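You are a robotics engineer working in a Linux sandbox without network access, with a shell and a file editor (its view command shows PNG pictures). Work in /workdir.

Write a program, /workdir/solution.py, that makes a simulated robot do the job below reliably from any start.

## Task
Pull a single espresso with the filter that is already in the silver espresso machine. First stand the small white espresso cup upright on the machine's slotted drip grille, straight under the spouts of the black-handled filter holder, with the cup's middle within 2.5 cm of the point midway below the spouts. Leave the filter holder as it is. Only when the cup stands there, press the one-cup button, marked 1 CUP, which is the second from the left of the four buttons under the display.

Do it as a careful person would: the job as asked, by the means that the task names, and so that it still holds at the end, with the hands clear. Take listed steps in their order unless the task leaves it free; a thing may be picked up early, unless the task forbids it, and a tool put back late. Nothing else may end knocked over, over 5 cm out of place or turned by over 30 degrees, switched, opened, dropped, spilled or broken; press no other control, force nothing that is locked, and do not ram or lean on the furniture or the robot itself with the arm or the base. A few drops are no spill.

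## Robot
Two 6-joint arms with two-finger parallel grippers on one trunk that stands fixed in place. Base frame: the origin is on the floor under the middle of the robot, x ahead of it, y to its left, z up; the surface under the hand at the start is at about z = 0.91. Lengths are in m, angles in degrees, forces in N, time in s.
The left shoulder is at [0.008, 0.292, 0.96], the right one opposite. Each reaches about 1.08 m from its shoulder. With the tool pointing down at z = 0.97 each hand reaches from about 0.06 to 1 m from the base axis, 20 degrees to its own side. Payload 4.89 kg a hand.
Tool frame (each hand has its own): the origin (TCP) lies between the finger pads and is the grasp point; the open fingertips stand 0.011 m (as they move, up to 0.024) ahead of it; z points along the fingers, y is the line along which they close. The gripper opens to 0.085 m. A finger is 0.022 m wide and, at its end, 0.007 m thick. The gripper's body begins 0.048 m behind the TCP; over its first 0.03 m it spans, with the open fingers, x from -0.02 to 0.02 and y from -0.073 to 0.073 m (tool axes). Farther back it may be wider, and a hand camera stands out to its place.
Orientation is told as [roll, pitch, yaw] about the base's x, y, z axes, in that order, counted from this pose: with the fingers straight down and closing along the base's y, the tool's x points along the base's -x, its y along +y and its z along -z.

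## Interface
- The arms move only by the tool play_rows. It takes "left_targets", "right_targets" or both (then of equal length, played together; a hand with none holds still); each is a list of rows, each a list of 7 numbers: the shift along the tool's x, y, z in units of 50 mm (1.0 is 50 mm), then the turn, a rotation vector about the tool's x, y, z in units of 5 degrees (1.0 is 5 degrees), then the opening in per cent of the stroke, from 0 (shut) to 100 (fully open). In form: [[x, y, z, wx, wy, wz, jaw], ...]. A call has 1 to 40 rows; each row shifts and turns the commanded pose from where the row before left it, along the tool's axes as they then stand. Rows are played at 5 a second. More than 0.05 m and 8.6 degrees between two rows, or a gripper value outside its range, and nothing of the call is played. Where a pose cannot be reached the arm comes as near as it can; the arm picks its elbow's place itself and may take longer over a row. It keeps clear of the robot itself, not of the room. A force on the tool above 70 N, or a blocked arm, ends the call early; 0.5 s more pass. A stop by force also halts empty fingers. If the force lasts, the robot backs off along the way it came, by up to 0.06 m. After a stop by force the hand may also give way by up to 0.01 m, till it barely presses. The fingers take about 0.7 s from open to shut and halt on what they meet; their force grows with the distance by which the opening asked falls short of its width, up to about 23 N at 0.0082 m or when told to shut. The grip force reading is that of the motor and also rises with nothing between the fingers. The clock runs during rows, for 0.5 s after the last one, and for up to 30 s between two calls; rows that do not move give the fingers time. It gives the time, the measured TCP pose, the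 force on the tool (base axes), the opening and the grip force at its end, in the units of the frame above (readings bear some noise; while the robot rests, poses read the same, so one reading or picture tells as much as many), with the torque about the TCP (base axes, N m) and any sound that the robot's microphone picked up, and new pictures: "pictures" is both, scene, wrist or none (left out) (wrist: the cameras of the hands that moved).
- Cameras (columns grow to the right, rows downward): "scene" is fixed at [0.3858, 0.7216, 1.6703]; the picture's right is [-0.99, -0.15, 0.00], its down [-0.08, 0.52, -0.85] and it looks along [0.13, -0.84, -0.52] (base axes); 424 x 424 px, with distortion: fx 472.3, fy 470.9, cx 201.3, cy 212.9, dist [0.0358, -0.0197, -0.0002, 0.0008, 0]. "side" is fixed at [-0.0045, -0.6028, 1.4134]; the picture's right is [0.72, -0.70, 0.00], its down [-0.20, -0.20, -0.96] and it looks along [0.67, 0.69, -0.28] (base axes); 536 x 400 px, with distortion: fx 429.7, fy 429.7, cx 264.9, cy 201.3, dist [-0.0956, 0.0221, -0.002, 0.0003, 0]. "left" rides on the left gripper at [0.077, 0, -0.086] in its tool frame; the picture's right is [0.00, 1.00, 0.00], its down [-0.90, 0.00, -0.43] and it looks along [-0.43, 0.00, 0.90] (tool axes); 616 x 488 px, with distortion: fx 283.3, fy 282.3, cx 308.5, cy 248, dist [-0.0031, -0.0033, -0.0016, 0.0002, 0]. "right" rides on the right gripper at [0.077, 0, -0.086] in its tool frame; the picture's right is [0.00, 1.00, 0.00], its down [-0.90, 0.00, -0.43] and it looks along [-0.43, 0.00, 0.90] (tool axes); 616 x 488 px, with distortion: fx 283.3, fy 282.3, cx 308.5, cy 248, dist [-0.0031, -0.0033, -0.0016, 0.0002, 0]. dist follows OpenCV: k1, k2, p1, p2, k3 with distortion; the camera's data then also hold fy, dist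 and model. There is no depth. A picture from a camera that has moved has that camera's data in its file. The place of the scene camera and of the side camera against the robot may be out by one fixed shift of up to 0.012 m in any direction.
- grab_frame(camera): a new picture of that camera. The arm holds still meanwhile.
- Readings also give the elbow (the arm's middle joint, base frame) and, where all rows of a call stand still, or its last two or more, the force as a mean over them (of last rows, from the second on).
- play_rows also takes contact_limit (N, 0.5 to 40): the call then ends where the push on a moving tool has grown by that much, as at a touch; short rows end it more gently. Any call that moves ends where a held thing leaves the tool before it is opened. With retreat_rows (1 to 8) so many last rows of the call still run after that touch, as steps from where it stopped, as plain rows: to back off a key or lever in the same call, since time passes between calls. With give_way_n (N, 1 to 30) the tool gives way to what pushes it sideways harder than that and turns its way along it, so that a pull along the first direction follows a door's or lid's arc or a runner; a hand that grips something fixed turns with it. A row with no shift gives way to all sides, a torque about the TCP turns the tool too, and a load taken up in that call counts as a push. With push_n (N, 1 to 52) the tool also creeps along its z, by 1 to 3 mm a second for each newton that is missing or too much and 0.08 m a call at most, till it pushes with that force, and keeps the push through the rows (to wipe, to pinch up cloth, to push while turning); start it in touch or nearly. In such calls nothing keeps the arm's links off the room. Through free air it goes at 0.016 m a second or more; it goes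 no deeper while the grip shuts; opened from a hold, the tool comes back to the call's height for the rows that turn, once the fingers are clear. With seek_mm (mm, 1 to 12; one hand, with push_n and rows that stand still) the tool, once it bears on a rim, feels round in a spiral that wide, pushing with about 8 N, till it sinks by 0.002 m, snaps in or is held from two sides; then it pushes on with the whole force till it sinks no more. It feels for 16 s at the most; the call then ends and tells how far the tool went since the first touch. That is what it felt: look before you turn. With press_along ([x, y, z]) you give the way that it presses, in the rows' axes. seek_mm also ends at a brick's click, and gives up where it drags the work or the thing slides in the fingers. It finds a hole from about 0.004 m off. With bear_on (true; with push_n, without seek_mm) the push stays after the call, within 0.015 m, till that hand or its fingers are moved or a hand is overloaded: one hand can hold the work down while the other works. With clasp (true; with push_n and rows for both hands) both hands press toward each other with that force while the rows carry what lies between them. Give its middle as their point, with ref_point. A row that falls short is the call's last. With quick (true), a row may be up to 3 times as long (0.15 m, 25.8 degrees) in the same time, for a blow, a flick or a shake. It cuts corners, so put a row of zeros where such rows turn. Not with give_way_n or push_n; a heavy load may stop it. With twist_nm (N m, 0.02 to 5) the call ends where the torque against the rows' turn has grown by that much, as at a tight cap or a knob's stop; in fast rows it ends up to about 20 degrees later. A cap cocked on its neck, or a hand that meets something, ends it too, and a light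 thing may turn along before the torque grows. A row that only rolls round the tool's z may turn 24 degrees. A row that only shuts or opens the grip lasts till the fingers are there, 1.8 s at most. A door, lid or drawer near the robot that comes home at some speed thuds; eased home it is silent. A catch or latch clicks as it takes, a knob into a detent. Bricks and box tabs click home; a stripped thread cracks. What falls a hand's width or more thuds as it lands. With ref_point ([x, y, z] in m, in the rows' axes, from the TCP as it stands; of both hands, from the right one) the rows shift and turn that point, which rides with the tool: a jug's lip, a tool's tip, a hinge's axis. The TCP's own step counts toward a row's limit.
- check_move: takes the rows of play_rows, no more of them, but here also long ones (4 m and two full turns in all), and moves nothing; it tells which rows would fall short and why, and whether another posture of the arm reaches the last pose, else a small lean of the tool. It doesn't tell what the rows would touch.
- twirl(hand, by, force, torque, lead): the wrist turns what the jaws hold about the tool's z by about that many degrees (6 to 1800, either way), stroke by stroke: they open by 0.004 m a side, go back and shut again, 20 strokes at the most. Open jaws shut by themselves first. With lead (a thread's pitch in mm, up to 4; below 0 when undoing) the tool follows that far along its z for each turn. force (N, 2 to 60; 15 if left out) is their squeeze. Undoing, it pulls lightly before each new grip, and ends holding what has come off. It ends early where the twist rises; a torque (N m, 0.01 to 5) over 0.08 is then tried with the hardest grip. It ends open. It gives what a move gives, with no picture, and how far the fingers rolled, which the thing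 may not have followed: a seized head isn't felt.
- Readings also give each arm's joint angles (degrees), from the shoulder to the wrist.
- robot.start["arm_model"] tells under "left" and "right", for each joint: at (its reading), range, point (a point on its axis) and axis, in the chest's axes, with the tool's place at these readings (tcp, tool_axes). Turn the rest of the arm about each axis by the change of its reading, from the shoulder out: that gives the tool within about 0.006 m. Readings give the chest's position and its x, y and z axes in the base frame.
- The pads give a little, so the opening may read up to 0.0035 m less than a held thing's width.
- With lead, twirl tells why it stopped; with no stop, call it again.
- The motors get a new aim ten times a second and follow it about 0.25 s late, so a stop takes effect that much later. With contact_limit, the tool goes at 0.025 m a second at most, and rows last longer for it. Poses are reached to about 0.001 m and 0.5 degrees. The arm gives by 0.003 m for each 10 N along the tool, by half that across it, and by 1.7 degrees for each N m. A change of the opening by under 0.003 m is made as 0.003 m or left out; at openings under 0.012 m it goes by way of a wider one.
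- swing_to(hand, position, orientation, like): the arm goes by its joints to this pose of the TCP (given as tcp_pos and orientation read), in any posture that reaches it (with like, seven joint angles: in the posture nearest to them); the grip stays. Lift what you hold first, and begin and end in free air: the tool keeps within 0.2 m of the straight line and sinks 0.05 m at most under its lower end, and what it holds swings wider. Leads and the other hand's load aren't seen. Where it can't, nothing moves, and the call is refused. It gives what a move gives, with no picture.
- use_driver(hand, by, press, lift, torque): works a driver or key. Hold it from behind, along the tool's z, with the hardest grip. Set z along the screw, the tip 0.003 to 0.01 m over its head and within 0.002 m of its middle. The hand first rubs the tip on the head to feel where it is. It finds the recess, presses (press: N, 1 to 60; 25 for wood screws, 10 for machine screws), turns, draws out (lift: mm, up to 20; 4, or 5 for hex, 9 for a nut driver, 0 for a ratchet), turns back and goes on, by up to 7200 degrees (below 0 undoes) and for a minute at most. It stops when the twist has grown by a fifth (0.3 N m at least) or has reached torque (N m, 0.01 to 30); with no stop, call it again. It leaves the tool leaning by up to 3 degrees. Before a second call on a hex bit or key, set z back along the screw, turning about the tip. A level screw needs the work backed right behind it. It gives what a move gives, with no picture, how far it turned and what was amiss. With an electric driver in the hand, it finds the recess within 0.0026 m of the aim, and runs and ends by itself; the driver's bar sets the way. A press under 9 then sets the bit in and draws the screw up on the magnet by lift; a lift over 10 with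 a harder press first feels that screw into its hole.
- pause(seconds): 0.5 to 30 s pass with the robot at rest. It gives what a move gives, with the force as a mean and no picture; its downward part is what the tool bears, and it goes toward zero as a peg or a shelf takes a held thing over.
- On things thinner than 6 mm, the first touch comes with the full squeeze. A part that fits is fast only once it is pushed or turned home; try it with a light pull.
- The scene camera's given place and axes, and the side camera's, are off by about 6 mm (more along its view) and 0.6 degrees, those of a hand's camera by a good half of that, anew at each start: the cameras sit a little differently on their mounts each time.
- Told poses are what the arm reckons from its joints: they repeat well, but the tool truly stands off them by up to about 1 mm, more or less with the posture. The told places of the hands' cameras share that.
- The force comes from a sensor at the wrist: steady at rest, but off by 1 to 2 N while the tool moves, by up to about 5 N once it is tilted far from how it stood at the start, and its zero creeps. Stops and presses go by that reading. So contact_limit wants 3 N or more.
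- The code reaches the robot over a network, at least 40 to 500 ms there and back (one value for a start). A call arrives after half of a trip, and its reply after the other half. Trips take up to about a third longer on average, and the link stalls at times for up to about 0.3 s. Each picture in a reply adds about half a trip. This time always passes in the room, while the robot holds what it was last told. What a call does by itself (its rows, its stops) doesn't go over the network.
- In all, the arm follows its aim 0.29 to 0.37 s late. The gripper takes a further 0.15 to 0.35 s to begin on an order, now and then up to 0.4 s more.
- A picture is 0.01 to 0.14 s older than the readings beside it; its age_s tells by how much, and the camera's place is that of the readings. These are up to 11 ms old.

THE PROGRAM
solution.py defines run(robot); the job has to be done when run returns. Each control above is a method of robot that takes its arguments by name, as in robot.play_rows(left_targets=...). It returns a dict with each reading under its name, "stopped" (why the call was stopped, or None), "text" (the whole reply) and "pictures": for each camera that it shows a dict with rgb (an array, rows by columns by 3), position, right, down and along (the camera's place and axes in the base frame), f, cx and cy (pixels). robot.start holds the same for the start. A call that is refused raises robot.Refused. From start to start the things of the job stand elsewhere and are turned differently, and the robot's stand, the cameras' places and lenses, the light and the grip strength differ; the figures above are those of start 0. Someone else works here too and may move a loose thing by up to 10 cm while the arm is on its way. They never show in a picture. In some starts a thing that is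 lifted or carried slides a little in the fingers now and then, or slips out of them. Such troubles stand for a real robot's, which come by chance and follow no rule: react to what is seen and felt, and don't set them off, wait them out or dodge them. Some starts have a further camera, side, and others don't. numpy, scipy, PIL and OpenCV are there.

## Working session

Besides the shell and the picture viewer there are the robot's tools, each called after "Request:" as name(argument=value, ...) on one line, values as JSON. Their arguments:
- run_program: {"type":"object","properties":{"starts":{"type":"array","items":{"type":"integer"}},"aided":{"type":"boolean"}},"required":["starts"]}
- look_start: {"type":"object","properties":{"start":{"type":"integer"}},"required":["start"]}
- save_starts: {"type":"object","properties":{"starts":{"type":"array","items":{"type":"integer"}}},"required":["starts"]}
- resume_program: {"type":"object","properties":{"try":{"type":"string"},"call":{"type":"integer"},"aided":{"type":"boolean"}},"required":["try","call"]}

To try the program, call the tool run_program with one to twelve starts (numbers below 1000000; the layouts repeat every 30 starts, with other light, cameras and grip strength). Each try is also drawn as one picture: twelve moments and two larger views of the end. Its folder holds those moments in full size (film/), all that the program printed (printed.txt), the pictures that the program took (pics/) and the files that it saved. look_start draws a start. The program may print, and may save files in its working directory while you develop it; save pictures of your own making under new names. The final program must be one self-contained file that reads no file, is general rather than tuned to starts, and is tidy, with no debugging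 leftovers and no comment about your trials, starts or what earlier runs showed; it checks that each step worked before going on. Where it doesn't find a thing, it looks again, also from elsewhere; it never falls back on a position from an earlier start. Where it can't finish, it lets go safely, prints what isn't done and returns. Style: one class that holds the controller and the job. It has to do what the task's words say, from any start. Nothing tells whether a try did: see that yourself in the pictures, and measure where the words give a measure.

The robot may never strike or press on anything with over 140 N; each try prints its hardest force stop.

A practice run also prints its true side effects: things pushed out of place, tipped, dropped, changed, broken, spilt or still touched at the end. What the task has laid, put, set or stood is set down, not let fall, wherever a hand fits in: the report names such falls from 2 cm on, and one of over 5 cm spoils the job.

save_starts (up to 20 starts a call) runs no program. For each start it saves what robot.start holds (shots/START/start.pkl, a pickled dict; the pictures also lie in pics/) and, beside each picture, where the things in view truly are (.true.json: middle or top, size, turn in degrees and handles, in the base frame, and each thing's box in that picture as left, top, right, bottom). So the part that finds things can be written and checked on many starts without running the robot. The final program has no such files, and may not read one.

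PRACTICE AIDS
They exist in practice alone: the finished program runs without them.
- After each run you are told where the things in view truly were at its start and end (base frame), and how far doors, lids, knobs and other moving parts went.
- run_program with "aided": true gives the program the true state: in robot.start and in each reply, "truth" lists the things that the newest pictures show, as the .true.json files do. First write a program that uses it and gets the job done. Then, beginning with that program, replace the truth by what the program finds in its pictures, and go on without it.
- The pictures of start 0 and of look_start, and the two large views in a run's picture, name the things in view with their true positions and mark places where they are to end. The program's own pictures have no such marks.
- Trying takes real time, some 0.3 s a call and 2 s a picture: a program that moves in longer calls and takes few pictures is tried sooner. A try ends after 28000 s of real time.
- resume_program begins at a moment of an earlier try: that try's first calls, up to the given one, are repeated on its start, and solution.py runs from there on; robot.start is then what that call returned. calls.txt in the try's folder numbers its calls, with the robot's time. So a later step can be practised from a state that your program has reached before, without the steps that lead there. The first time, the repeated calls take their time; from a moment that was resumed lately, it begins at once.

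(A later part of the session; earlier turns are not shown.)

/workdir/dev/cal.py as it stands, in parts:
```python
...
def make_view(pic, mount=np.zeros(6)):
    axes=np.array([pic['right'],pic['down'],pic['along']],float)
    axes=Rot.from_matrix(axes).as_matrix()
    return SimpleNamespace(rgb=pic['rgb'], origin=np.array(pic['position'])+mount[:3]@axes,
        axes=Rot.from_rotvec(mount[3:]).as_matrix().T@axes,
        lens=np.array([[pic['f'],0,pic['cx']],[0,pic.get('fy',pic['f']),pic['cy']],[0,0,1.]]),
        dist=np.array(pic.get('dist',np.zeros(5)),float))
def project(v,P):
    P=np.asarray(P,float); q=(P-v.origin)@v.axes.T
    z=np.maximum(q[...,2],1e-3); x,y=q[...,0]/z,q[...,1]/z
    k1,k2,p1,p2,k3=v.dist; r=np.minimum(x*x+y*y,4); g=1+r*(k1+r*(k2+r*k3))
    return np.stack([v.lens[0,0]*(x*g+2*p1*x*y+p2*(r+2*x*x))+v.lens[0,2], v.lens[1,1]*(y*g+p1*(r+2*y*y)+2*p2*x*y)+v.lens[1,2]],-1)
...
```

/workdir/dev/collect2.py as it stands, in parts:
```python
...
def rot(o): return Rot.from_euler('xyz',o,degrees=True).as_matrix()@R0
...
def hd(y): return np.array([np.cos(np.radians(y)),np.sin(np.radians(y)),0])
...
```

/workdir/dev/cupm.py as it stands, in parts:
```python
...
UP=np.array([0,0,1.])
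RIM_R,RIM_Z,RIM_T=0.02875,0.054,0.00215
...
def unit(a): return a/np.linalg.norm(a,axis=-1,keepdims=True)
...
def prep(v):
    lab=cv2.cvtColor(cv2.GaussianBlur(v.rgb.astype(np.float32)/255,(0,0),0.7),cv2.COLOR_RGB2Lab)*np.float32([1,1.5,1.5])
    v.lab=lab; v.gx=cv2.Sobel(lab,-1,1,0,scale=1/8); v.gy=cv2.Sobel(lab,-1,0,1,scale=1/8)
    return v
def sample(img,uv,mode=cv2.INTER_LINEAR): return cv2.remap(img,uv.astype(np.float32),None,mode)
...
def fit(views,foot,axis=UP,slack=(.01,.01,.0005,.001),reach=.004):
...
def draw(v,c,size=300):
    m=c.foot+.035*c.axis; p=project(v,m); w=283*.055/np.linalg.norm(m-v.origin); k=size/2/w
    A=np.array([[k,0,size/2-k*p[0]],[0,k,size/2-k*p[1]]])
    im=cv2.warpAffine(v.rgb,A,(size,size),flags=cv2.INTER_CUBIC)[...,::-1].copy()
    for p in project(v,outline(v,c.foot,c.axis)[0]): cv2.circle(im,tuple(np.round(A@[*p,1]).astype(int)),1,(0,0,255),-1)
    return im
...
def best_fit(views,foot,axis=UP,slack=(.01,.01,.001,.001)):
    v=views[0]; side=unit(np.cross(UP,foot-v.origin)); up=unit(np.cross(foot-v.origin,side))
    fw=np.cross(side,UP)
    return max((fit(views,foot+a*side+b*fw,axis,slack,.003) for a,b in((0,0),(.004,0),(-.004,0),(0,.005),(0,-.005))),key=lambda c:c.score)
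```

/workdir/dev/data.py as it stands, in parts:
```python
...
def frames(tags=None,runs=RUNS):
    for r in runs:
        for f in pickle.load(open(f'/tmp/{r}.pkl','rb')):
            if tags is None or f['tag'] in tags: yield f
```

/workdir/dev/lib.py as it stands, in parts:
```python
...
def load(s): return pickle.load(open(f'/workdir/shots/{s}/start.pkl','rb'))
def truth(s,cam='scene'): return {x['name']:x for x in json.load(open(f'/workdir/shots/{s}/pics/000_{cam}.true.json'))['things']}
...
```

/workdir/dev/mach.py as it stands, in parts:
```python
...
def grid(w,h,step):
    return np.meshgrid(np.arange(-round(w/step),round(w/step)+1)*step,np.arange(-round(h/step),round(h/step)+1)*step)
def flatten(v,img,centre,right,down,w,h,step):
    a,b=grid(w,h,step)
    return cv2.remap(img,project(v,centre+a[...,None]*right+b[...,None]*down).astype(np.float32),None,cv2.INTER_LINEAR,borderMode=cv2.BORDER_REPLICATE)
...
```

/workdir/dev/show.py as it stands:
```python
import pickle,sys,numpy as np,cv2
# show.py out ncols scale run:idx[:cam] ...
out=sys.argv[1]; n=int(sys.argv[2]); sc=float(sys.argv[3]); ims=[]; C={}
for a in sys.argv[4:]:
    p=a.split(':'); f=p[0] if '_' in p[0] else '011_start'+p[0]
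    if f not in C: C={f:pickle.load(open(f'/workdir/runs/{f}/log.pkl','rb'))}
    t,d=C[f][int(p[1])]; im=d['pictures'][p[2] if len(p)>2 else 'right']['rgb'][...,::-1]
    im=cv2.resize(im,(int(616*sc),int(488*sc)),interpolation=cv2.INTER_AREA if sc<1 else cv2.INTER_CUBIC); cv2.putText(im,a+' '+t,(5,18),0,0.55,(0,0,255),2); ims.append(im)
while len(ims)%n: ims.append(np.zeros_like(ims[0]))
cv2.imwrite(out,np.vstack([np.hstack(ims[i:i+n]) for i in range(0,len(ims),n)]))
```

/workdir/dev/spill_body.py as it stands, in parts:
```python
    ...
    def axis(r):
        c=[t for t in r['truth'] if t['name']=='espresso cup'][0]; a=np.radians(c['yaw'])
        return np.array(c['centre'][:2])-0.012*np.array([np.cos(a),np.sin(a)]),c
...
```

```bash
cd /workdir/dev && cat > top.py <<'E'
from mach import *
def rim_places(v,centre,reach,count=6):
    step=.0015; ex,ey=np.eye(3)[:2]; mid=centre+RIM_Z*UP; w=reach+.04
    flat=flatten(v,v.lab,mid,ex,ey,w,w,step)
    gx,gy=cv2.Sobel(flat,-1,1,0,scale=1/8),cv2.Sobel(flat,-1,0,1,scale=1/8)
    xx,yy,xy=(cv2.GaussianBlur(p.sum(2),(0,0),.8) for p in(gx*gx,gy*gy,gx*gy))
    n=xx+yy+1.0
    a,b=grid(.036,.036,step); ring=np.exp(-.5*((np.hypot(a,b)-RIM_R)/.0025)**2); ring/=ring.sum(); th=2*np.arctan2(b,a)
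    s=cv2.filter2D((xx-yy)/n,-1,ring*np.cos(th))+cv2.filter2D(2*xy/n,-1,ring*np.sin(th))
    a,b=grid(w,w,step); s[np.maximum(abs(a),abs(b))>reach]=0
    out=[]
    for _ in range(count):
        k=s.argmax(); out.append((s.flat[k],centre+a.flat[k]*ex+b.flat[k]*ey)); s[np.hypot(a-a.flat[k],b-b.flat[k])<.015]=-1
    return out
def ring(foot,r,z,ang): 
    return foot+np.multiply.outer(r,np.stack([np.cos(ang),np.sin(ang),0*ang],-1))+z*UP
def looks(v,c):
    ang=np.radians(np.arange(0,360,5.))
    rim=sample(v.lab,project(v,ring(c.foot,np.array([RIM_R]),RIM_Z+.001,ang)))[0]
    uv=project(v,ring(c.foot,np.linspace(.004,.022,8),RIM_Z,ang))
    ins=sample(v.lab,uv).reshape(-1,3); g=np.hypot(sample(v.gx,uv),sample(v.gy,uv))[...,0]
    return np.median(rim,0),np.median(ins,0),np.std(rim[:,0]),np.percentile(g,75),np.percentile(ins[:,0],10)
if __name__=='__main__':
    from data import *
    import lib
    np.set_printoptions(precision=1,suppress=True,linewidth=200)
    for s in range(30):
        S=lib.load(s)
        for cam in('right','left'):
            T=lib.truth(s,cam)
            if 'espresso cup' not in T: print(s,cam,'not seen'); continue
            c=T['espresso cup']; ft=np.array(c['centre'])-.0106*hd(c['yaw'])-.028*UP
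            v=prep(make_view(S['pictures'][cam]))
            o=[];good=None
            for sc,p in rim_places(v,np.array([.45,-.05,.91]),.4):
                c=fit([v],p,slack=(.01,.01,.005,.001),reach=.003)
                lk=looks(v,c)
                if np.linalg.norm(c.foot-ft)<.02: good=good or (sc,c.score,lk)
                else: o.append((c.score,sc,lk,c.foot))
            b=max(o,key=lambda a:a[0])
            print(s,cam[0],'%.2f %.2f'%good[:2] if good else None,np.hstack(good[2]) if good else '','| %.2f %.2f'%(b[1],b[0]),np.hstack(b[2]),np.round(b[3][:2]*100))
E
python top.py
```

```text
0 r 0.95 0.89 [81.   1.9 18.6 27.5  1.2 10.8  3.   3.2 18.8] | 0.86 0.41 [69.4  0.7  8.4 59.5 -0.6  8.8 15.2  8.1 29.1] [ 58. -22.]
0 l 0.91 0.86 [80.8  3.9 24.5 33.2  2.8 14.9  4.6  2.6 19.8] | 0.79 0.80 [65.7  3.9 22.8 30.7  3.6 16.6 12.9  4.4 23.5] [ 57. -28.]
1 r 0.94 0.99 [77.2  0.2  7.5 19.8 -0.1  4.2  1.9  3.  15.7] | 0.89 0.38 [91.6 -0.4  0.7 44.2  0.7  2.8  6.3  7.5 22.4] [ 57. -25.]
1 l 0.91 0.88 [70.7 -0.6  6.9 33.8 -0.7  4.9  4.3  2.5 19.3] | 0.79 0.75 [53.2  0.2  7.4 25.5 -0.   7.5 13.6  3.6 19.5] [ 56. -24.]
2 r 0.93 0.87 [68.1  4.2 12.  18.9  2.   6.5  1.5  3.3 14.8] | 0.86 0.32 [52.6  3.5  5.4 68.3  3.8  1.3 14.3  8.4 24.5] [ 58. -27.]
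2 l 0.86 0.77 [65.9  2.8 10.2 32.   2.   7.4  4.1  2.2 19.4] | 0.76 0.69 [46.8  3.7 11.2 24.5  2.7  9.1  9.1  4.  18. ] [ 57. -33.]
3 r 0.94 0.97 [75.3  2.8 10.5 26.6  1.7  6.5  1.5  3.6 16.5] | 0.86 0.34 [55.5  2.3  3.7 70.   2.8  0.2 15.9  8.4 27.4] [ 58. -26.]
3 l 0.91 0.97 [77.   2.5 13.7 36.3  2.   9.4  3.1  2.8 18.5] | 0.88 0.73 [84.5  2.   5.1 31.3  2.4  8.2  7.5  4.2 21.5] [ 58. -24.]
4 r 0.92 0.93 [65.7 -1.2 11.2 26.2 -1.2  6.   2.8  2.6 14.7] | 0.86 0.50 [86.3 -2.   3.1 36.2 -1.   6.4 10.4 10.7 18.9] [ 63. -18.]
4 l 0.91 0.96 [60.4  2.2 11.3 22.8  0.4  6.8  5.8  1.9 18.2] | 0.85 0.78 [68.8  2.1  9.2 25.1  1.7  7.6 12.8  5.2 17.5] [ 62. -24.]
5 r 0.94 0.95 [76.4  1.7 13.3 23.1  1.1  7.8  2.1  3.2 16.5] | 0.89 0.37 [49.9  0.7  7.5 62.6 -0.6  4.  16.9  7.8 26.4] [ 57. -25.]
5 l 0.92 0.96 [82.6  5.1 22.2 39.2  3.6 14.4  5.6  2.5 26.2] | 0.81 0.84 [67.8  4.2 17.  30.2  3.1 13.3 14.   4.2 23.7] [ 56. -23.]
6 r 0.94 0.95 [89.7  1.6  6.2 26.8  0.6  4.2  1.7  3.5 20.4] | 0.84 0.40 [68.3  1.1  3.1 75.3  1.2 -0.1 15.8  8.8 30.2] [ 58. -27.]
6 l 0.91 0.89 [93.4 -0.2  5.2 47.1 -0.3  6.4  4.2  2.9 31.7] | 0.76 0.67 [68.6  1.9 10.5 37.1  1.4  8.3 11.2  4.6 29.1] [ 57. -33.]
7 r 0.95 0.97 [88.6 -1.5 16.2 27.4 -0.3  9.7  2.1  3.5 21. ] | 0.83 0.37 [71.2 -0.1  6.7 88.2 -0.1  3.3 17.  10.9 31.5] [ 63. -22.]
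7 l 0.90 0.86 [72.4 -0.4 16.3 32.3 -0.1 10.2  6.3  2.7 16.6] | 0.87 0.88 [65.8  0.3 13.9 31.2  0.1 11.  11.7  4.1 25.1] [ 61. -28.]
8 r 0.94 0.97 [72.9  0.7  3.6 25.9  0.   2.6  2.2  3.2 16.8] | 0.44 0.33 [23.4  0.8  3.1 15.3  0.5  2.4 10.9  1.2 11.9] [ 65. -44.]
8 l 0.92 0.93 [74.7 -0.4  4.8 31.8 -0.8  2.5  7.6  2.2 24.9] | 0.84 0.79 [66.3 -0.3  5.  29.8  0.   5.4 13.   3.9 23.9] [ 57. -23.]
9 r 0.94 0.97 [65.1  3.2 14.9 15.5  1.8  7.5  1.4  3.1 12.2] | 0.83 0.64 [57.1  2.2  8.8 28.7  2.3  7.7 10.   3.8 18.3] [ 52. -30.]
9 l 0.91 0.92 [71.4 -0.3 13.3 34.8 -0.1  9.1  5.2  2.3 22.4] | 0.85 0.73 [64.  -1.8  5.6 26.7 -0.4  8.2 13.   4.1 19.9] [ 53. -20.]
10 r 0.95 0.95 [80.4  8.1 21.5 21.2  3.7 10.7  1.3  3.2 17.2] | 0.87 0.40 [56.7  7.1 14.8 57.2  7.1 11.  14.6  7.5 31.7] [ 57. -30.]
10 l 0.93 0.94 [70.2  3.  15.3 35.1  2.  10.   3.8  2.6 16.6] | 0.80 0.75 [54.8  3.4 13.2 26.9  2.5 10.7 11.1  3.2 21.7] [ 57. -28.]
11 r 0.94 0.96 [73.3  3.1 12.3 23.3  1.6  6.3  1.9  3.2 15.7] | 0.89 0.38 [56.1  2.4  5.1 69.3  3.   1.8 17.5 10.7 24.7] [ 63. -22.]
11 l 0.90 0.95 [71.4  3.8 14.3 32.6  2.3  9.1  4.9  2.1 24.6] | 0.90 0.89 [85.7  1.8  4.2 29.2  2.9  8.7  6.   4.9 19.4] [ 62. -20.]
12 r 0.92 0.90 [68.7  2.  11.7 23.9  1.1  6.7  2.8  2.9 16.1] | 0.85 0.35 [65.1  1.4  3.1 80.5  1.1  1.1 17.5 11.7 26.5] [ 63. -22.]
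12 l 0.89 0.81 [65.1  3.1 14.1 27.8  1.5  8.6  6.3  2.2 20.9] | 0.82 0.73 [58.6  3.6 12.  23.8  2.4 10.4 12.3  4.  18.9] [ 61. -28.]
13 r 0.93 0.92 [67.3  5.1 18.5 28.8  2.5 11.2  1.4  3.1 15.7] | 0.89 0.36 [50.9  4.  11.5 51.5  3.3  8.8 16.8  8.1 19.6] [ 58. -27.]
13 l 0.92 0.94 [66.2  3.5 17.  33.5  2.1 10.9  4.3  2.5 22.5] | 0.89 0.76 [73.3  2.5  6.4 26.8  2.1  9.   9.1  3.9 19. ] [ 59. -24.]
14 r 0.95 0.92 [76.5  3.7 15.6 21.8  1.9  8.6  1.8  3.2 17.6] | 0.87 0.32 [55.5  3.6  9.4 65.3  3.7  5.9 13.3  7.9 28.4] [ 57. -21.]
14 l 0.92 0.94 [83.   3.9 14.2 41.3  2.7 10.   4.4  2.8 22.1] | 0.82 0.60 [62.8  4.2 15.1 30.3  3.3 11.1 11.2  3.4 24.2] [ 56. -28.]
15 r 0.91 0.88 [72.7  2.2 14.7 32.8  0.8  8.8  3.2  3.8 17.9] | 0.87 0.35 [62.9  1.   5.  86.4  1.   3.3 18.  11.9 28.1] [ 63. -27.]
15 l 0.90 0.76 [71.6  3.6 16.4 37.5  2.5 11.   6.6  2.6 28.4] | 0.79 0.64 [58.4  4.  14.2 29.6  3.  10.6 11.4  3.3 22.8] [ 62. -33.]
16 r 0.93 0.95 [76.   2.  13.  26.   0.8  7.   3.1  3.8 16.9] | 0.89 0.34 [55.5  2.   6.7 78.3  2.1  2.8 16.3 10.5 27.4] [ 63. -17.]
16 l 0.91 0.92 [67.8  1.6 14.5 25.7  0.3  7.6  6.   2.3 21.1] | 0.87 0.71 [71.3  2.1 10.2 28.6  1.9  9.5 11.3  5.2 20.6] [ 62. -23.]
17 r 0.92 0.95 [69.6  4.  16.2 24.4  1.6  8.9  3.   2.8 15.8] | 0.85 0.34 [52.3  3.   9.  75.5  3.   6.4 19.1 10.6 25.9] [ 62. -22.]
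17 l 0.90 0.89 [58.7  3.9 15.6 23.2  1.7  8.2  5.5  1.9 18.7] | 0.88 0.86 [56.8  4.4 11.6 23.   3.1  9.7 11.4  3.6 16.1] [ 61. -28.]
18 r 0.94 0.97 [67.1  4.6 19.3 24.9  2.6 10.9  2.4  3.2 14. ] | 0.88 0.36 [55.3  2.8 10.2 67.5  1.8 10.9 15.2 10.  22.8] [ 63. -22.]
18 l 0.89 0.93 [69.8  4.7 20.4 33.   3.1 12.2  5.3  2.9 19.7] | 0.83 0.71 [58.9  3.5 14.6 30.4  3.2 12.8 14.   4.6 20.3] [ 61. -28.]
19 r 0.95 0.99 [69.4  2.8  5.9 17.9  1.2  3.4  1.3  3.1 14. ] | 0.89 0.39 [51.8  1.9  2.  57.6  2.3 -1.  16.8  8.3 20.1] [ 58. -22.]
19 l 0.91 0.89 [70.1  2.9  7.4 34.3  1.3  5.5  4.9  2.3 20. ] | 0.91 0.58 [80.4  1.9  1.1 29.1  2.1  4.4  8.9  3.7 20.8] [ 58. -21.]
20 r 0.94 0.95 [68.2  2.5 12.1 19.1  1.3  6.5  2.   3.4 14.7] | 0.87 0.38 [56.9  1.5  5.5 69.   1.8  3.5 13.7 10.  25.2] [ 63. -22.]
20 l 0.93 0.98 [70.6  2.9 11.3 33.8  1.5  7.4  3.   2.6 16. ] | 0.85 0.90 [59.2  3.1  9.3 24.8  2.2  9.1 12.9  3.7 18.5] [ 61. -28.]
21 r 0.90 0.93 [63.2  1.  11.3 31.9  0.4  7.4  2.9  3.1 14.1] | 0.88 0.55 [81.6  0.6  1.1 37.3  1.2  5.   7.7 10.3 18.5] [ 63. -17.]
21 l 0.91 0.94 [68.9  2.2 17.8 25.8  0.8  9.2  6.2  2.4 17. ] | 0.83 0.67 [70.4  2.2 10.2 28.4  1.7 11.2 12.7  5.4 21.1] [ 63. -23.]
22 r 0.94 0.94 [73.   3.5 15.7 17.5  1.6  8.3  3.1  3.  12.7] | 0.86 0.60 [77.5  3.1  9.7 39.2  3.3  7.6  9.2  5.7 22.5] [ 52. -30.]
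22 l 0.92 0.96 [68.6  3.1 12.8 20.1  1.3  6.7  4.3  1.8 13.6] | 0.87 0.79 [69.9  2.8  5.6 29.   2.3  8.9 11.8  4.5 19.3] [ 54. -20.]
23 r 0.91 0.94 [54.5  2.3  6.2 24.8  1.5  3.2  4.1  2.3  9.9] | 0.88 0.40 [49.4  1.3  2.8 44.9  2.2  0.9 12.8  7.3 16.2] [ 59. -18.]
23 l 0.92 0.95 [63.4  3.6 10.6 25.1  1.3  6.3  6.2  2.  17.9] | 0.80 0.79 [58.3  4.1  9.3 25.7  2.8  8.7 14.8  3.7 19.2] [ 56. -23.]
24 r 0.95 0.96 [74.3 -0.2  5.6 18.6 -0.3  3.1  1.5  2.8 15. ] | 0.87 0.37 [63.  -0.6  1.4 63.2 -0.2 -0.5 16.5  8.7 24.6] [ 58. -26.]
24 l 0.88 0.89 [79.2  4.4 12.  35.9  2.3  7.6  3.6  2.3 18.6] | 0.75 0.75 [59.   4.3 13.6 28.6  3.  10.7 12.5  4.1 21.3] [ 57. -32.]
25 r 0.93 0.95 [66.6  2.3 19.  19.6  1.2 10.2  2.3  2.4 13.7] | 0.85 0.59 [71.3 -0.3  9.1 33.7  1.1  8.8 10.4  5.1 19.4] [ 52. -30.]
25 l 0.93 0.96 [76.8  5.1 22.9 29.7  2.7 12.7  3.7  2.2 17.9] | 0.88 0.73 [73.1  1.4 11.6 30.4  2.4 12.  11.5  4.4 22.2] [ 54. -20.]
26 r 0.94 0.90 [74.1  3.4 12.2 23.9  2.   7.8  2.5  3.7 17.6] | 0.82 0.58 [77.2  2.4  7.1 36.9  2.8  7.9 10.2  5.9 23.7] [ 53. -35.]
26 l 0.92 0.90 [65.5  0.5  9.5 31.8  0.7  7.   3.5  2.3 16.7] | 0.66 0.49 [37.   2.  11.9 23.9  1.3  8.9  7.   3.1 18.4] [ 52. -34.]
27 r 0.95 0.80 [95.3 -2.5 17.8 30.2  3.6 12.7  2.1  3.8 25.4] | 0.86 0.51 [96.8  0.   9.3 50.6  6.6 13.1  7.1  7.  35.2] [ 52. -36.]
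27 l 0.93 0.95 [87.   6.9 19.5 35.6  5.1 12.9  4.7  2.4 22.5] | 0.79 0.72 [70.7  7.5 13.  35.5  6.3 13.6 12.6  4.7 26.5] [ 54. -25.]
28 r 0.96 0.98 [80.7  0.9  9.  22.2  0.3  5.   2.1  3.4 17.4] | 0.87 0.30 [59.6  0.8  4.3 85.3  1.1  0.2 17.2 11.4 30.5] [ 62. -17.]
28 l 0.91 0.94 [62.5 -0.4  6.9 21.5 -0.6  3.8  5.8  2.2 12.3] | 0.84 0.62 [65.5  0.3  1.8 27.9  0.5  4.1 10.7  5.5 20.9] [ 62. -23.]
29 r 0.92 0.86 [64.1 -1.7  8.8 20.3 -1.1  5.3  2.   3.  13.9] | 0.85 0.31 [55.9 -1.4  1.6 80.8 -1.8 -2.  15.8 10.6 26.7] [ 62. -22.]
29 l 0.88 0.87 [62.  -1.  11.6 30.  -0.9  7.1  5.3  2.4 17. ] | 0.75 0.61 [55.3  0.1  8.1 24.6  0.   7.3 11.1  4.2 17.8] [ 61. -28.]
```

```bash
cd /workdir/dev && cat >> top.py <<'E'
E
cat > hand.py <<'E'
from top import *
ARC=np.array([[.034,.0475],[.037,.0485],[.040,.0485],[.043,.048],[.046,.0465],[.049,.044]])
def find_handle(v,c):
    ang=np.radians(np.arange(0,360,2.)); out=np.stack([np.cos(ang),np.sin(ang),0*ang],-1); side=np.cross(UP,out)
    china=np.median(sample(v.lab,project(v,c.foot+RIM_R*out+(RIM_Z+.001)*UP)[None])[0],0)
    spine=c.foot+ARC[:,0,None,None]*out+ARC[:,1,None,None]*UP
    over=v.origin+(spine-v.origin)*((c.foot[2]+RIM_Z-v.origin[2])/(spine[...,2:]-v.origin[2]))
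    clear=np.linalg.norm((over-c.foot)[...,:2],axis=2)>RIM_R+.004
    def col(o): return sample(v.lab,project(v,spine+o*side))
    def diff(a,b): return np.linalg.norm((a-b)*[1,2,2],axis=2)
    mid=(col(-.002)+col(.002))/2
    like=1/(1+(np.linalg.norm((mid-china)*[1,3,3],axis=2)/20)**2)
    steps=[diff(col(s*.003),col(s*.0085)) for s in(1,-1)]
    smooth=diff(col(-.002),col(.002))
    e=like*sum(s/(s+smooth+10) for s in steps)/2
    score=(e*clear).sum(0)/(clear.sum(0)+1)
    score=np.convolve(np.r_[score[-2:],score,score[:2]],np.ones(5)/5,'valid')
    k=score.argmax(); far=np.abs((np.degrees(ang-ang[k])+180)%360-180)>25
    return np.degrees(ang[k]),score[k],score[far].max()
def wrap(a): return (a+180)%360-180
if __name__=='__main__':
    from data import *
    import lib
    np.set_printoptions(precision=2,suppress=True,linewidth=200)
    R={}; ims=[]
    def note(k,v,c,h):
        a,s,s2=find_handle(v,c); R.setdefault(k,[]).append([wrap(a-h),s,s2])
        if abs(wrap(a-h))>8 or s<1.3*s2:
            im=draw(v,c); cv2.putText(im,f"{k} {wrap(a-h):.0f} {s:.2f} {s2:.2f}",(5,18),0,.55,(0,255,0),2); ims.append(im)
    for s in range(30):
        S=lib.load(s)
        for cam in('right','left'):
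            T=lib.truth(s,cam); c=T['espresso cup']; ft=np.array(c['centre'])-.0106*hd(c['yaw'])-.028*UP; h=c['yaw']
            v=prep(make_view(S['pictures'][cam]))
            for sc,p in rim_places(v,np.array([.45,-.05,.91]),.4,3):
                c=fit([v],p,slack=(.01,.01,.005,.001),reach=.003)
                if np.linalg.norm(c.foot-ft)<.02: note(cam,v,c,h)
                elif c.score>.5: R.setdefault('other',[]).append([0,*find_handle(v,c)[1:]])
    for f in frames(('high','top')):
        v=prep(make_view(f['pic'],f['mount'])); c=best_fit([v],f['cup'][0]); note(f['tag'],v,c,f['cup'][1])
    for k,a in R.items(): a=np.array(a); print(k,len(a),'err',np.percentile(np.abs(a[:,0]),[50,90,100]),'s',np.percentile(a[:,1],[0,10,50,100]),'s2',np.percentile(a[:,2],[50,90,100]))
    ims=ims[:18]
    while len(ims)%6: ims.append(ims[0]*0)
    cv2.imwrite('v.png',np.vstack([np.hstack(ims[i:i+6]) for i in range(0,len(ims),6)]))
E
python hand.py
```

```text
right 30 err [1. 2. 3.] s [0.31 0.33 0.39 0.5 ] s2 [0.07 0.09 0.1 ]
left 30 err [1.  1.1 2. ] s [0.24 0.3  0.38 0.42] s2 [0.09 0.2  0.23]
other 53 err [0. 0. 0.] s [0.09 0.13 0.19 0.34] s2 [0.14 0.21 0.25]
high 11 err [1. 2. 9.] s [0.15 0.28 0.37 0.44] s2 [0.07 0.09 0.14]
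top 40 err [1.  1.1 2. ] s [0.17 0.24 0.35 0.49] s2 [0.07 0.15 0.19]
```

View /workdir/dev/v.png

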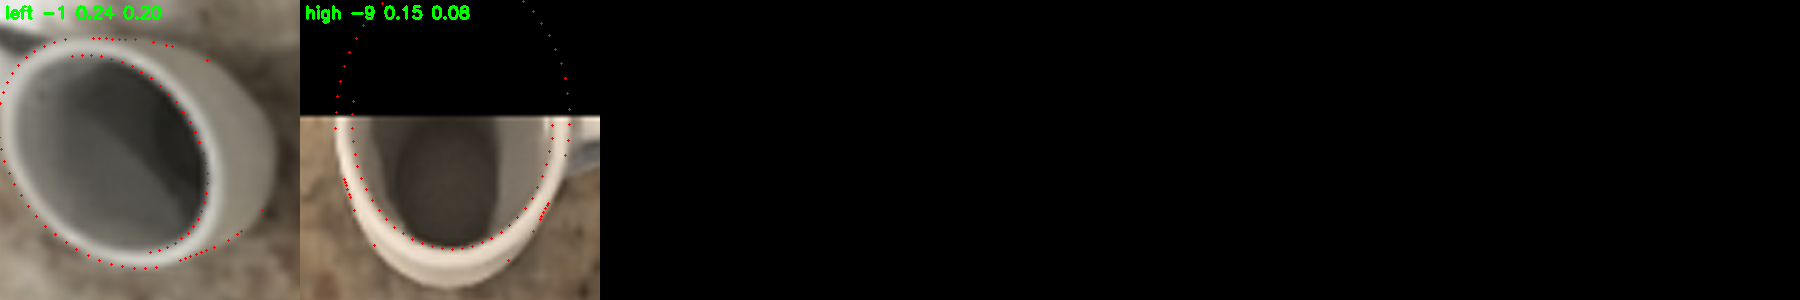

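```bash
cd /workdir/dev && cat > held.py <<'E'
from hand import *
def track(v,foot,axis=UP):
    side=unit(np.cross(UP,foot-v.origin)); fw=np.cross(side,UP); best=None
    starts=[(0,0,0)]+[(0,0,z) for z in(-.005,.005,-.01,.01,-.015,-.02,-.025)]+[(a,b,z) for z in(0,-.008,.008) for a,b in((.004,0),(-.004,0),(0,.005),(0,-.005))]
    for n,(a,b,z) in enumerate(starts):
        c=fit([v],foot+a*side+b*fw+z*UP,axis,(.01,.01,.01,.1),.003)
        if best is None or c.score>best.score: best=c
        if best.score>.75: break
    best.n=n
    return best
if __name__=='__main__':
    from data import *
    import lib,time
    np.set_printoptions(precision=1,suppress=True,linewidth=200)
    ims=[]
    for r in RUNS:
        o=[]
        for f in frames(('grip','held','tgrip','theld'),[r]):
            R=lib.rot(f['ori']); top=R[2,2]<-.9
            exp=f['tcp']-.04*UP if top else f['tcp']-.043*UP+.004*unit(R[:,2]*[1,1,0])
            v=prep(make_view(f['pic'],f['mount'])); c=track(v,exp)
            tl=np.degrees(np.arccos(c.axis[2])); e=(c.foot+.028*c.axis-f['cup'][0]-.028*UP)*1000
            o.append('%s %d:%.2f %.0f,%.0f,%.0f t%.0f/%d'%(f['tag'][:2],c.n,c.score,*e,tl,f['cup'][2]))
            if c.score<.62 or abs(tl-f['cup'][2])>2:
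                im=draw(v,c); cv2.putText(im,f"{r[9:]}:{f['i']} {f['tag']} {c.score:.2f} {tl:.0f}/{f['cup'][2]}",(5,18),0,.55,(0,255,0),2); ims.append(im)
        print(r[9:],' | '.join(o))
    ims=ims[:24]
    while len(ims)%6: ims.append(ims[0]*0)
    cv2.imwrite('v.png',np.vstack([np.hstack(ims[i:i+6]) for i in range(0,len(ims),6)]))
E
time python held.py
```

```text
2 tg 19:0.70 -0,-1,-0 t1/0 | th 19:0.65 -1,-1,0 t0/0 | gr 0:0.83 1,-1,-0 t1/0 | he 0:0.78 1,-1,0 t1/0 | he 0:0.87 0,-1,1 t1/0 | he 0:0.83 0,-1,0 t1/0 | he 0:0.85 -0,-2,0 t1/0 | he 19:0.62 -0,-1,1 t1/0
3 tg 0:0.77 1,1,-1 t0/0 | th 19:0.69 -0,0,-2 t1/0 | gr 0:0.91 2,1,-0 t0/0 | he 19:0.64 5,4,-6 t6/3 | he 19:0.67 5,2,-6 t5/4 | he 19:0.27 74,31,53 t2/0 | gr 0:0.92 1,1,-0 t1/0 | he 0:0.90 1,1,-0 t0/0 | he 0:0.91 1,0,-0 t0/0 | he 0:0.87 1,1,-1 t1/0 | he 0:0.85 1,1,-1 t0/0 | he 19:0.62 1,1,-0 t0/0
5 gr 0:0.86 0,-1,0 t1/0 | he 19:0.55 6,0,-6 t6/3 | he 19:0.24 10,10,34 t2/25 | gr 0:0.85 1,-1,0 t0/0 | he 0:0.87 1,-1,-0 t0/1 | he 0:0.89 1,-1,0 t1/1 | he 0:0.87 1,-1,1 t1/1 | he 0:0.89 1,-1,1 t2/3 | he 19:0.59 1,-1,1 t4/4 | gr 19:0.71 0,-1,0 t0/0 | he 19:0.67 0,-2,-0 t0/0
6 tg 19:0.69 -1,-1,0 t1/0 | th 19:0.73 -1,0,2 t4/4 | gr 0:0.88 -1,-1,0 t1/0 | he 0:0.84 -1,-1,0 t1/0 | he 0:0.89 -1,-0,1 t2/2 | he 2:0.84 -1,-0,1 t3/3 | he 0:0.86 -1,-1,1 t2/2 | he 19:0.70 -1,-1,1 t2/2 | gr 0:0.80 -1,-0,0 t1/0 | he 19:0.66 -2,0,-0 t1/0
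7 tg 19:0.73 0,-2,-1 t1/0 | th 19:0.68 -1,-0,-0 t1/1 | gr 0:0.81 -0,-0,0 t1/0 | he 0:0.82 -0,0,0 t1/0 | he 0:0.89 -1,-0,0 t1/0 | he 0:0.83 -1,0,1 t1/0 | he 0:0.86 -0,-0,-0 t1/0 | he 19:0.72 -1,-1,0 t1/0
9 tg 19:0.66 3,-1,1 t1/0 | th 19:0.66 0,-0,-0 t0/0 | gr 0:0.82 2,0,0 t1/0 | he 0:0.83 2,0,-0 t1/0 | he 0:0.91 2,0,-0 t1/1 | he 0:0.88 1,0,0 t1/1 | he 0:0.90 1,0,-0 t1/1 | he 19:0.70 2,-0,0 t1/1
10 tg 19:0.73 -1,2,-1 t1/0 | th 19:0.61 2,1,-2 t1/2 | gr 0:0.91 -1,0,0 t1/0 | he 0:0.83 -0,1,-0 t1/0 | he 0:0.91 -0,2,0 t0/0 | he 0:0.87 -0,1,-0 t1/0 | he 0:0.88 0,1,-0 t1/0 | he 19:0.66 -1,1,0 t0/0
11 tg 19:0.68 -1,1,-1 t1/1 | th 19:0.71 0,0,-1 t0/1 | gr 0:0.86 -0,0,-1 t1/0 | he 0:0.82 0,0,-1 t1/0 | he 0:0.91 1,1,-1 t1/0 | he 0:0.89 0,0,-1 t1/0 | he 0:0.92 0,1,-1 t1/0 | he 19:0.73 0,1,-1 t1/0
12 gr 0:0.80 1,0,0 t0/1 | he 0:0.83 1,0,0 t0/1 | he 2:0.89 1,0,1 t2/3 | he 2:0.86 1,1,1 t2/2 | he 2:0.89 1,0,1 t2/2 | he 19:0.70 1,0,1 t3/2
13 gr 0:0.90 1,1,0 t1/0 | he 0:0.90 1,1,0 t1/0 | he 0:0.96 1,2,0 t0/1 | he 0:0.90 1,1,1 t1/0 | he 0:0.91 0,1,0 t0/0 | he 19:0.67 1,1,0 t0/1
14 tg 19:0.60 -1,-0,0 t0/0 | th 19:0.68 -1,0,-1 t1/0 | gr 0:0.81 -0,0,-1 t1/0 | he 19:0.75 -1,0,-1 t1/0 | he 0:0.89 -0,1,-1 t1/0 | he 0:0.82 -0,0,-1 t1/0 | he 0:0.86 -1,0,-1 t1/0 | he 19:0.63 -1,0,-1 t1/0
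22 tg 19:0.72 -2,1,0 t1/0 | th 19:0.68 -2,1,1 t0/1 | gr 0:0.86 -3,2,1 t0/1 | he 0:0.86 -4,2,0 t0/1 | he 0:0.93 -3,3,2 t0/1 | he 0:0.88 -3,4,1 t0/1 | he 0:0.91 -4,4,2 t0/1 | he 19:0.72 -4,4,1 t0/1
real	0m12.461s
user	0m12.588s
sys	0m0.169s
```

View /workdir/dev/v.png

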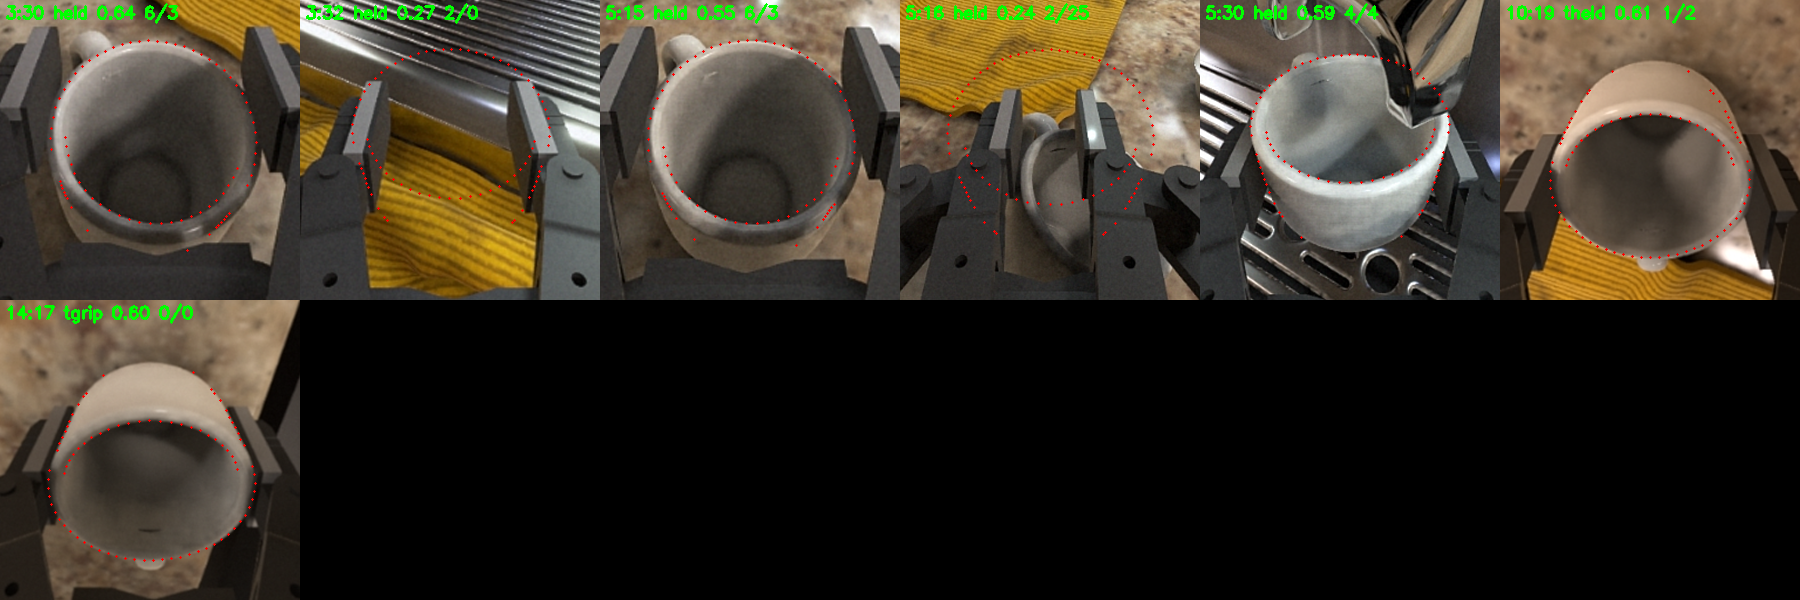

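```bash
cd /workdir && df -h . | tail -1 && python - <<'E'
import pickle,numpy as np
S=pickle.load(open('shots/0/start.pkl','rb'))
print(S['arm_model']['right']); print(S['chest position'])
L=pickle.load(open('runs/011_start3/log.pkl','rb'))
for t,d in L:
    if d['stopped'] or t in('press',): print(t,'|',d['stopped'],'|',d.get('heard'),d['right_wrist_force'])
E
python dev/show.py dev/v.png 3 0.8 2:41 2:44 2:46
```

```text
/dev/vda        252G  2.9G   79G   4% /
{'at': [28.18, -3.28, 0.0, 67.64, 64.49, 89.95, 28.19], 'range': [[-170.0, 170.0], [-95.0, 112.0], [0.0, 0.0], [2.0, 164.0], [-66.0, 273.0], [-170.0, 170.0], [-175.0, 175.0]], 'point': [[0.06, -0.42, 0.0], [-0.0052, -0.2984, 0.0], [-0.0052, -0.2984, 0.0], [0.0353, -0.4253, 0.4243], [0.3468, -0.2584, 0.5939], [0.2869, -0.1465, 0.5939], [0.3751, -0.0991, 0.4941]], 'axis': [[0.0, 0.0, 1.0], [-0.4722, 0.8815, 0.0], [0.0, 0.0, 0.0], [-0.4722, 0.8815, 0.0], [0.4722, -0.8815, 0.0], [-0.8815, -0.4722, -0.0021], [0.0014, 0.0018, -1.0]], 'slides': [False, False, False, False, False, False, False], 'tcp': [0.3754, -0.0988, 0.3521], 'tool_axes': [[-1.0, 0.0002, -0.0014], [0.0002, 1.0, 0.0018], [0.0014, 0.0018, -1.0]]}
[0.0, 0.0, 0.96]
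down | stopped in row 1 (right hand): the force on the tool changed by as much as was asked; the commanded pose now lies on the row's line, as far along as the tool got | None [0.5, -0.4, 1.7]
held | stopped in row 4 (right hand): the held thing left the tool; the commanded pose is now the measured one | None [1.9, -1.6, -6.4]
down | stopped in row 1 (right hand): the force on the tool changed by as much as was asked; the commanded pose now lies on the row's line, as far along as the tool got | None [1.9, -0.2, -5.4]
press | stopped in row 8 (right hand): the force on the tool changed by as much as was asked; the commanded pose now lies on the row's line, as far along as the tool got | click [-2.9, -4.1, -5.0]
```

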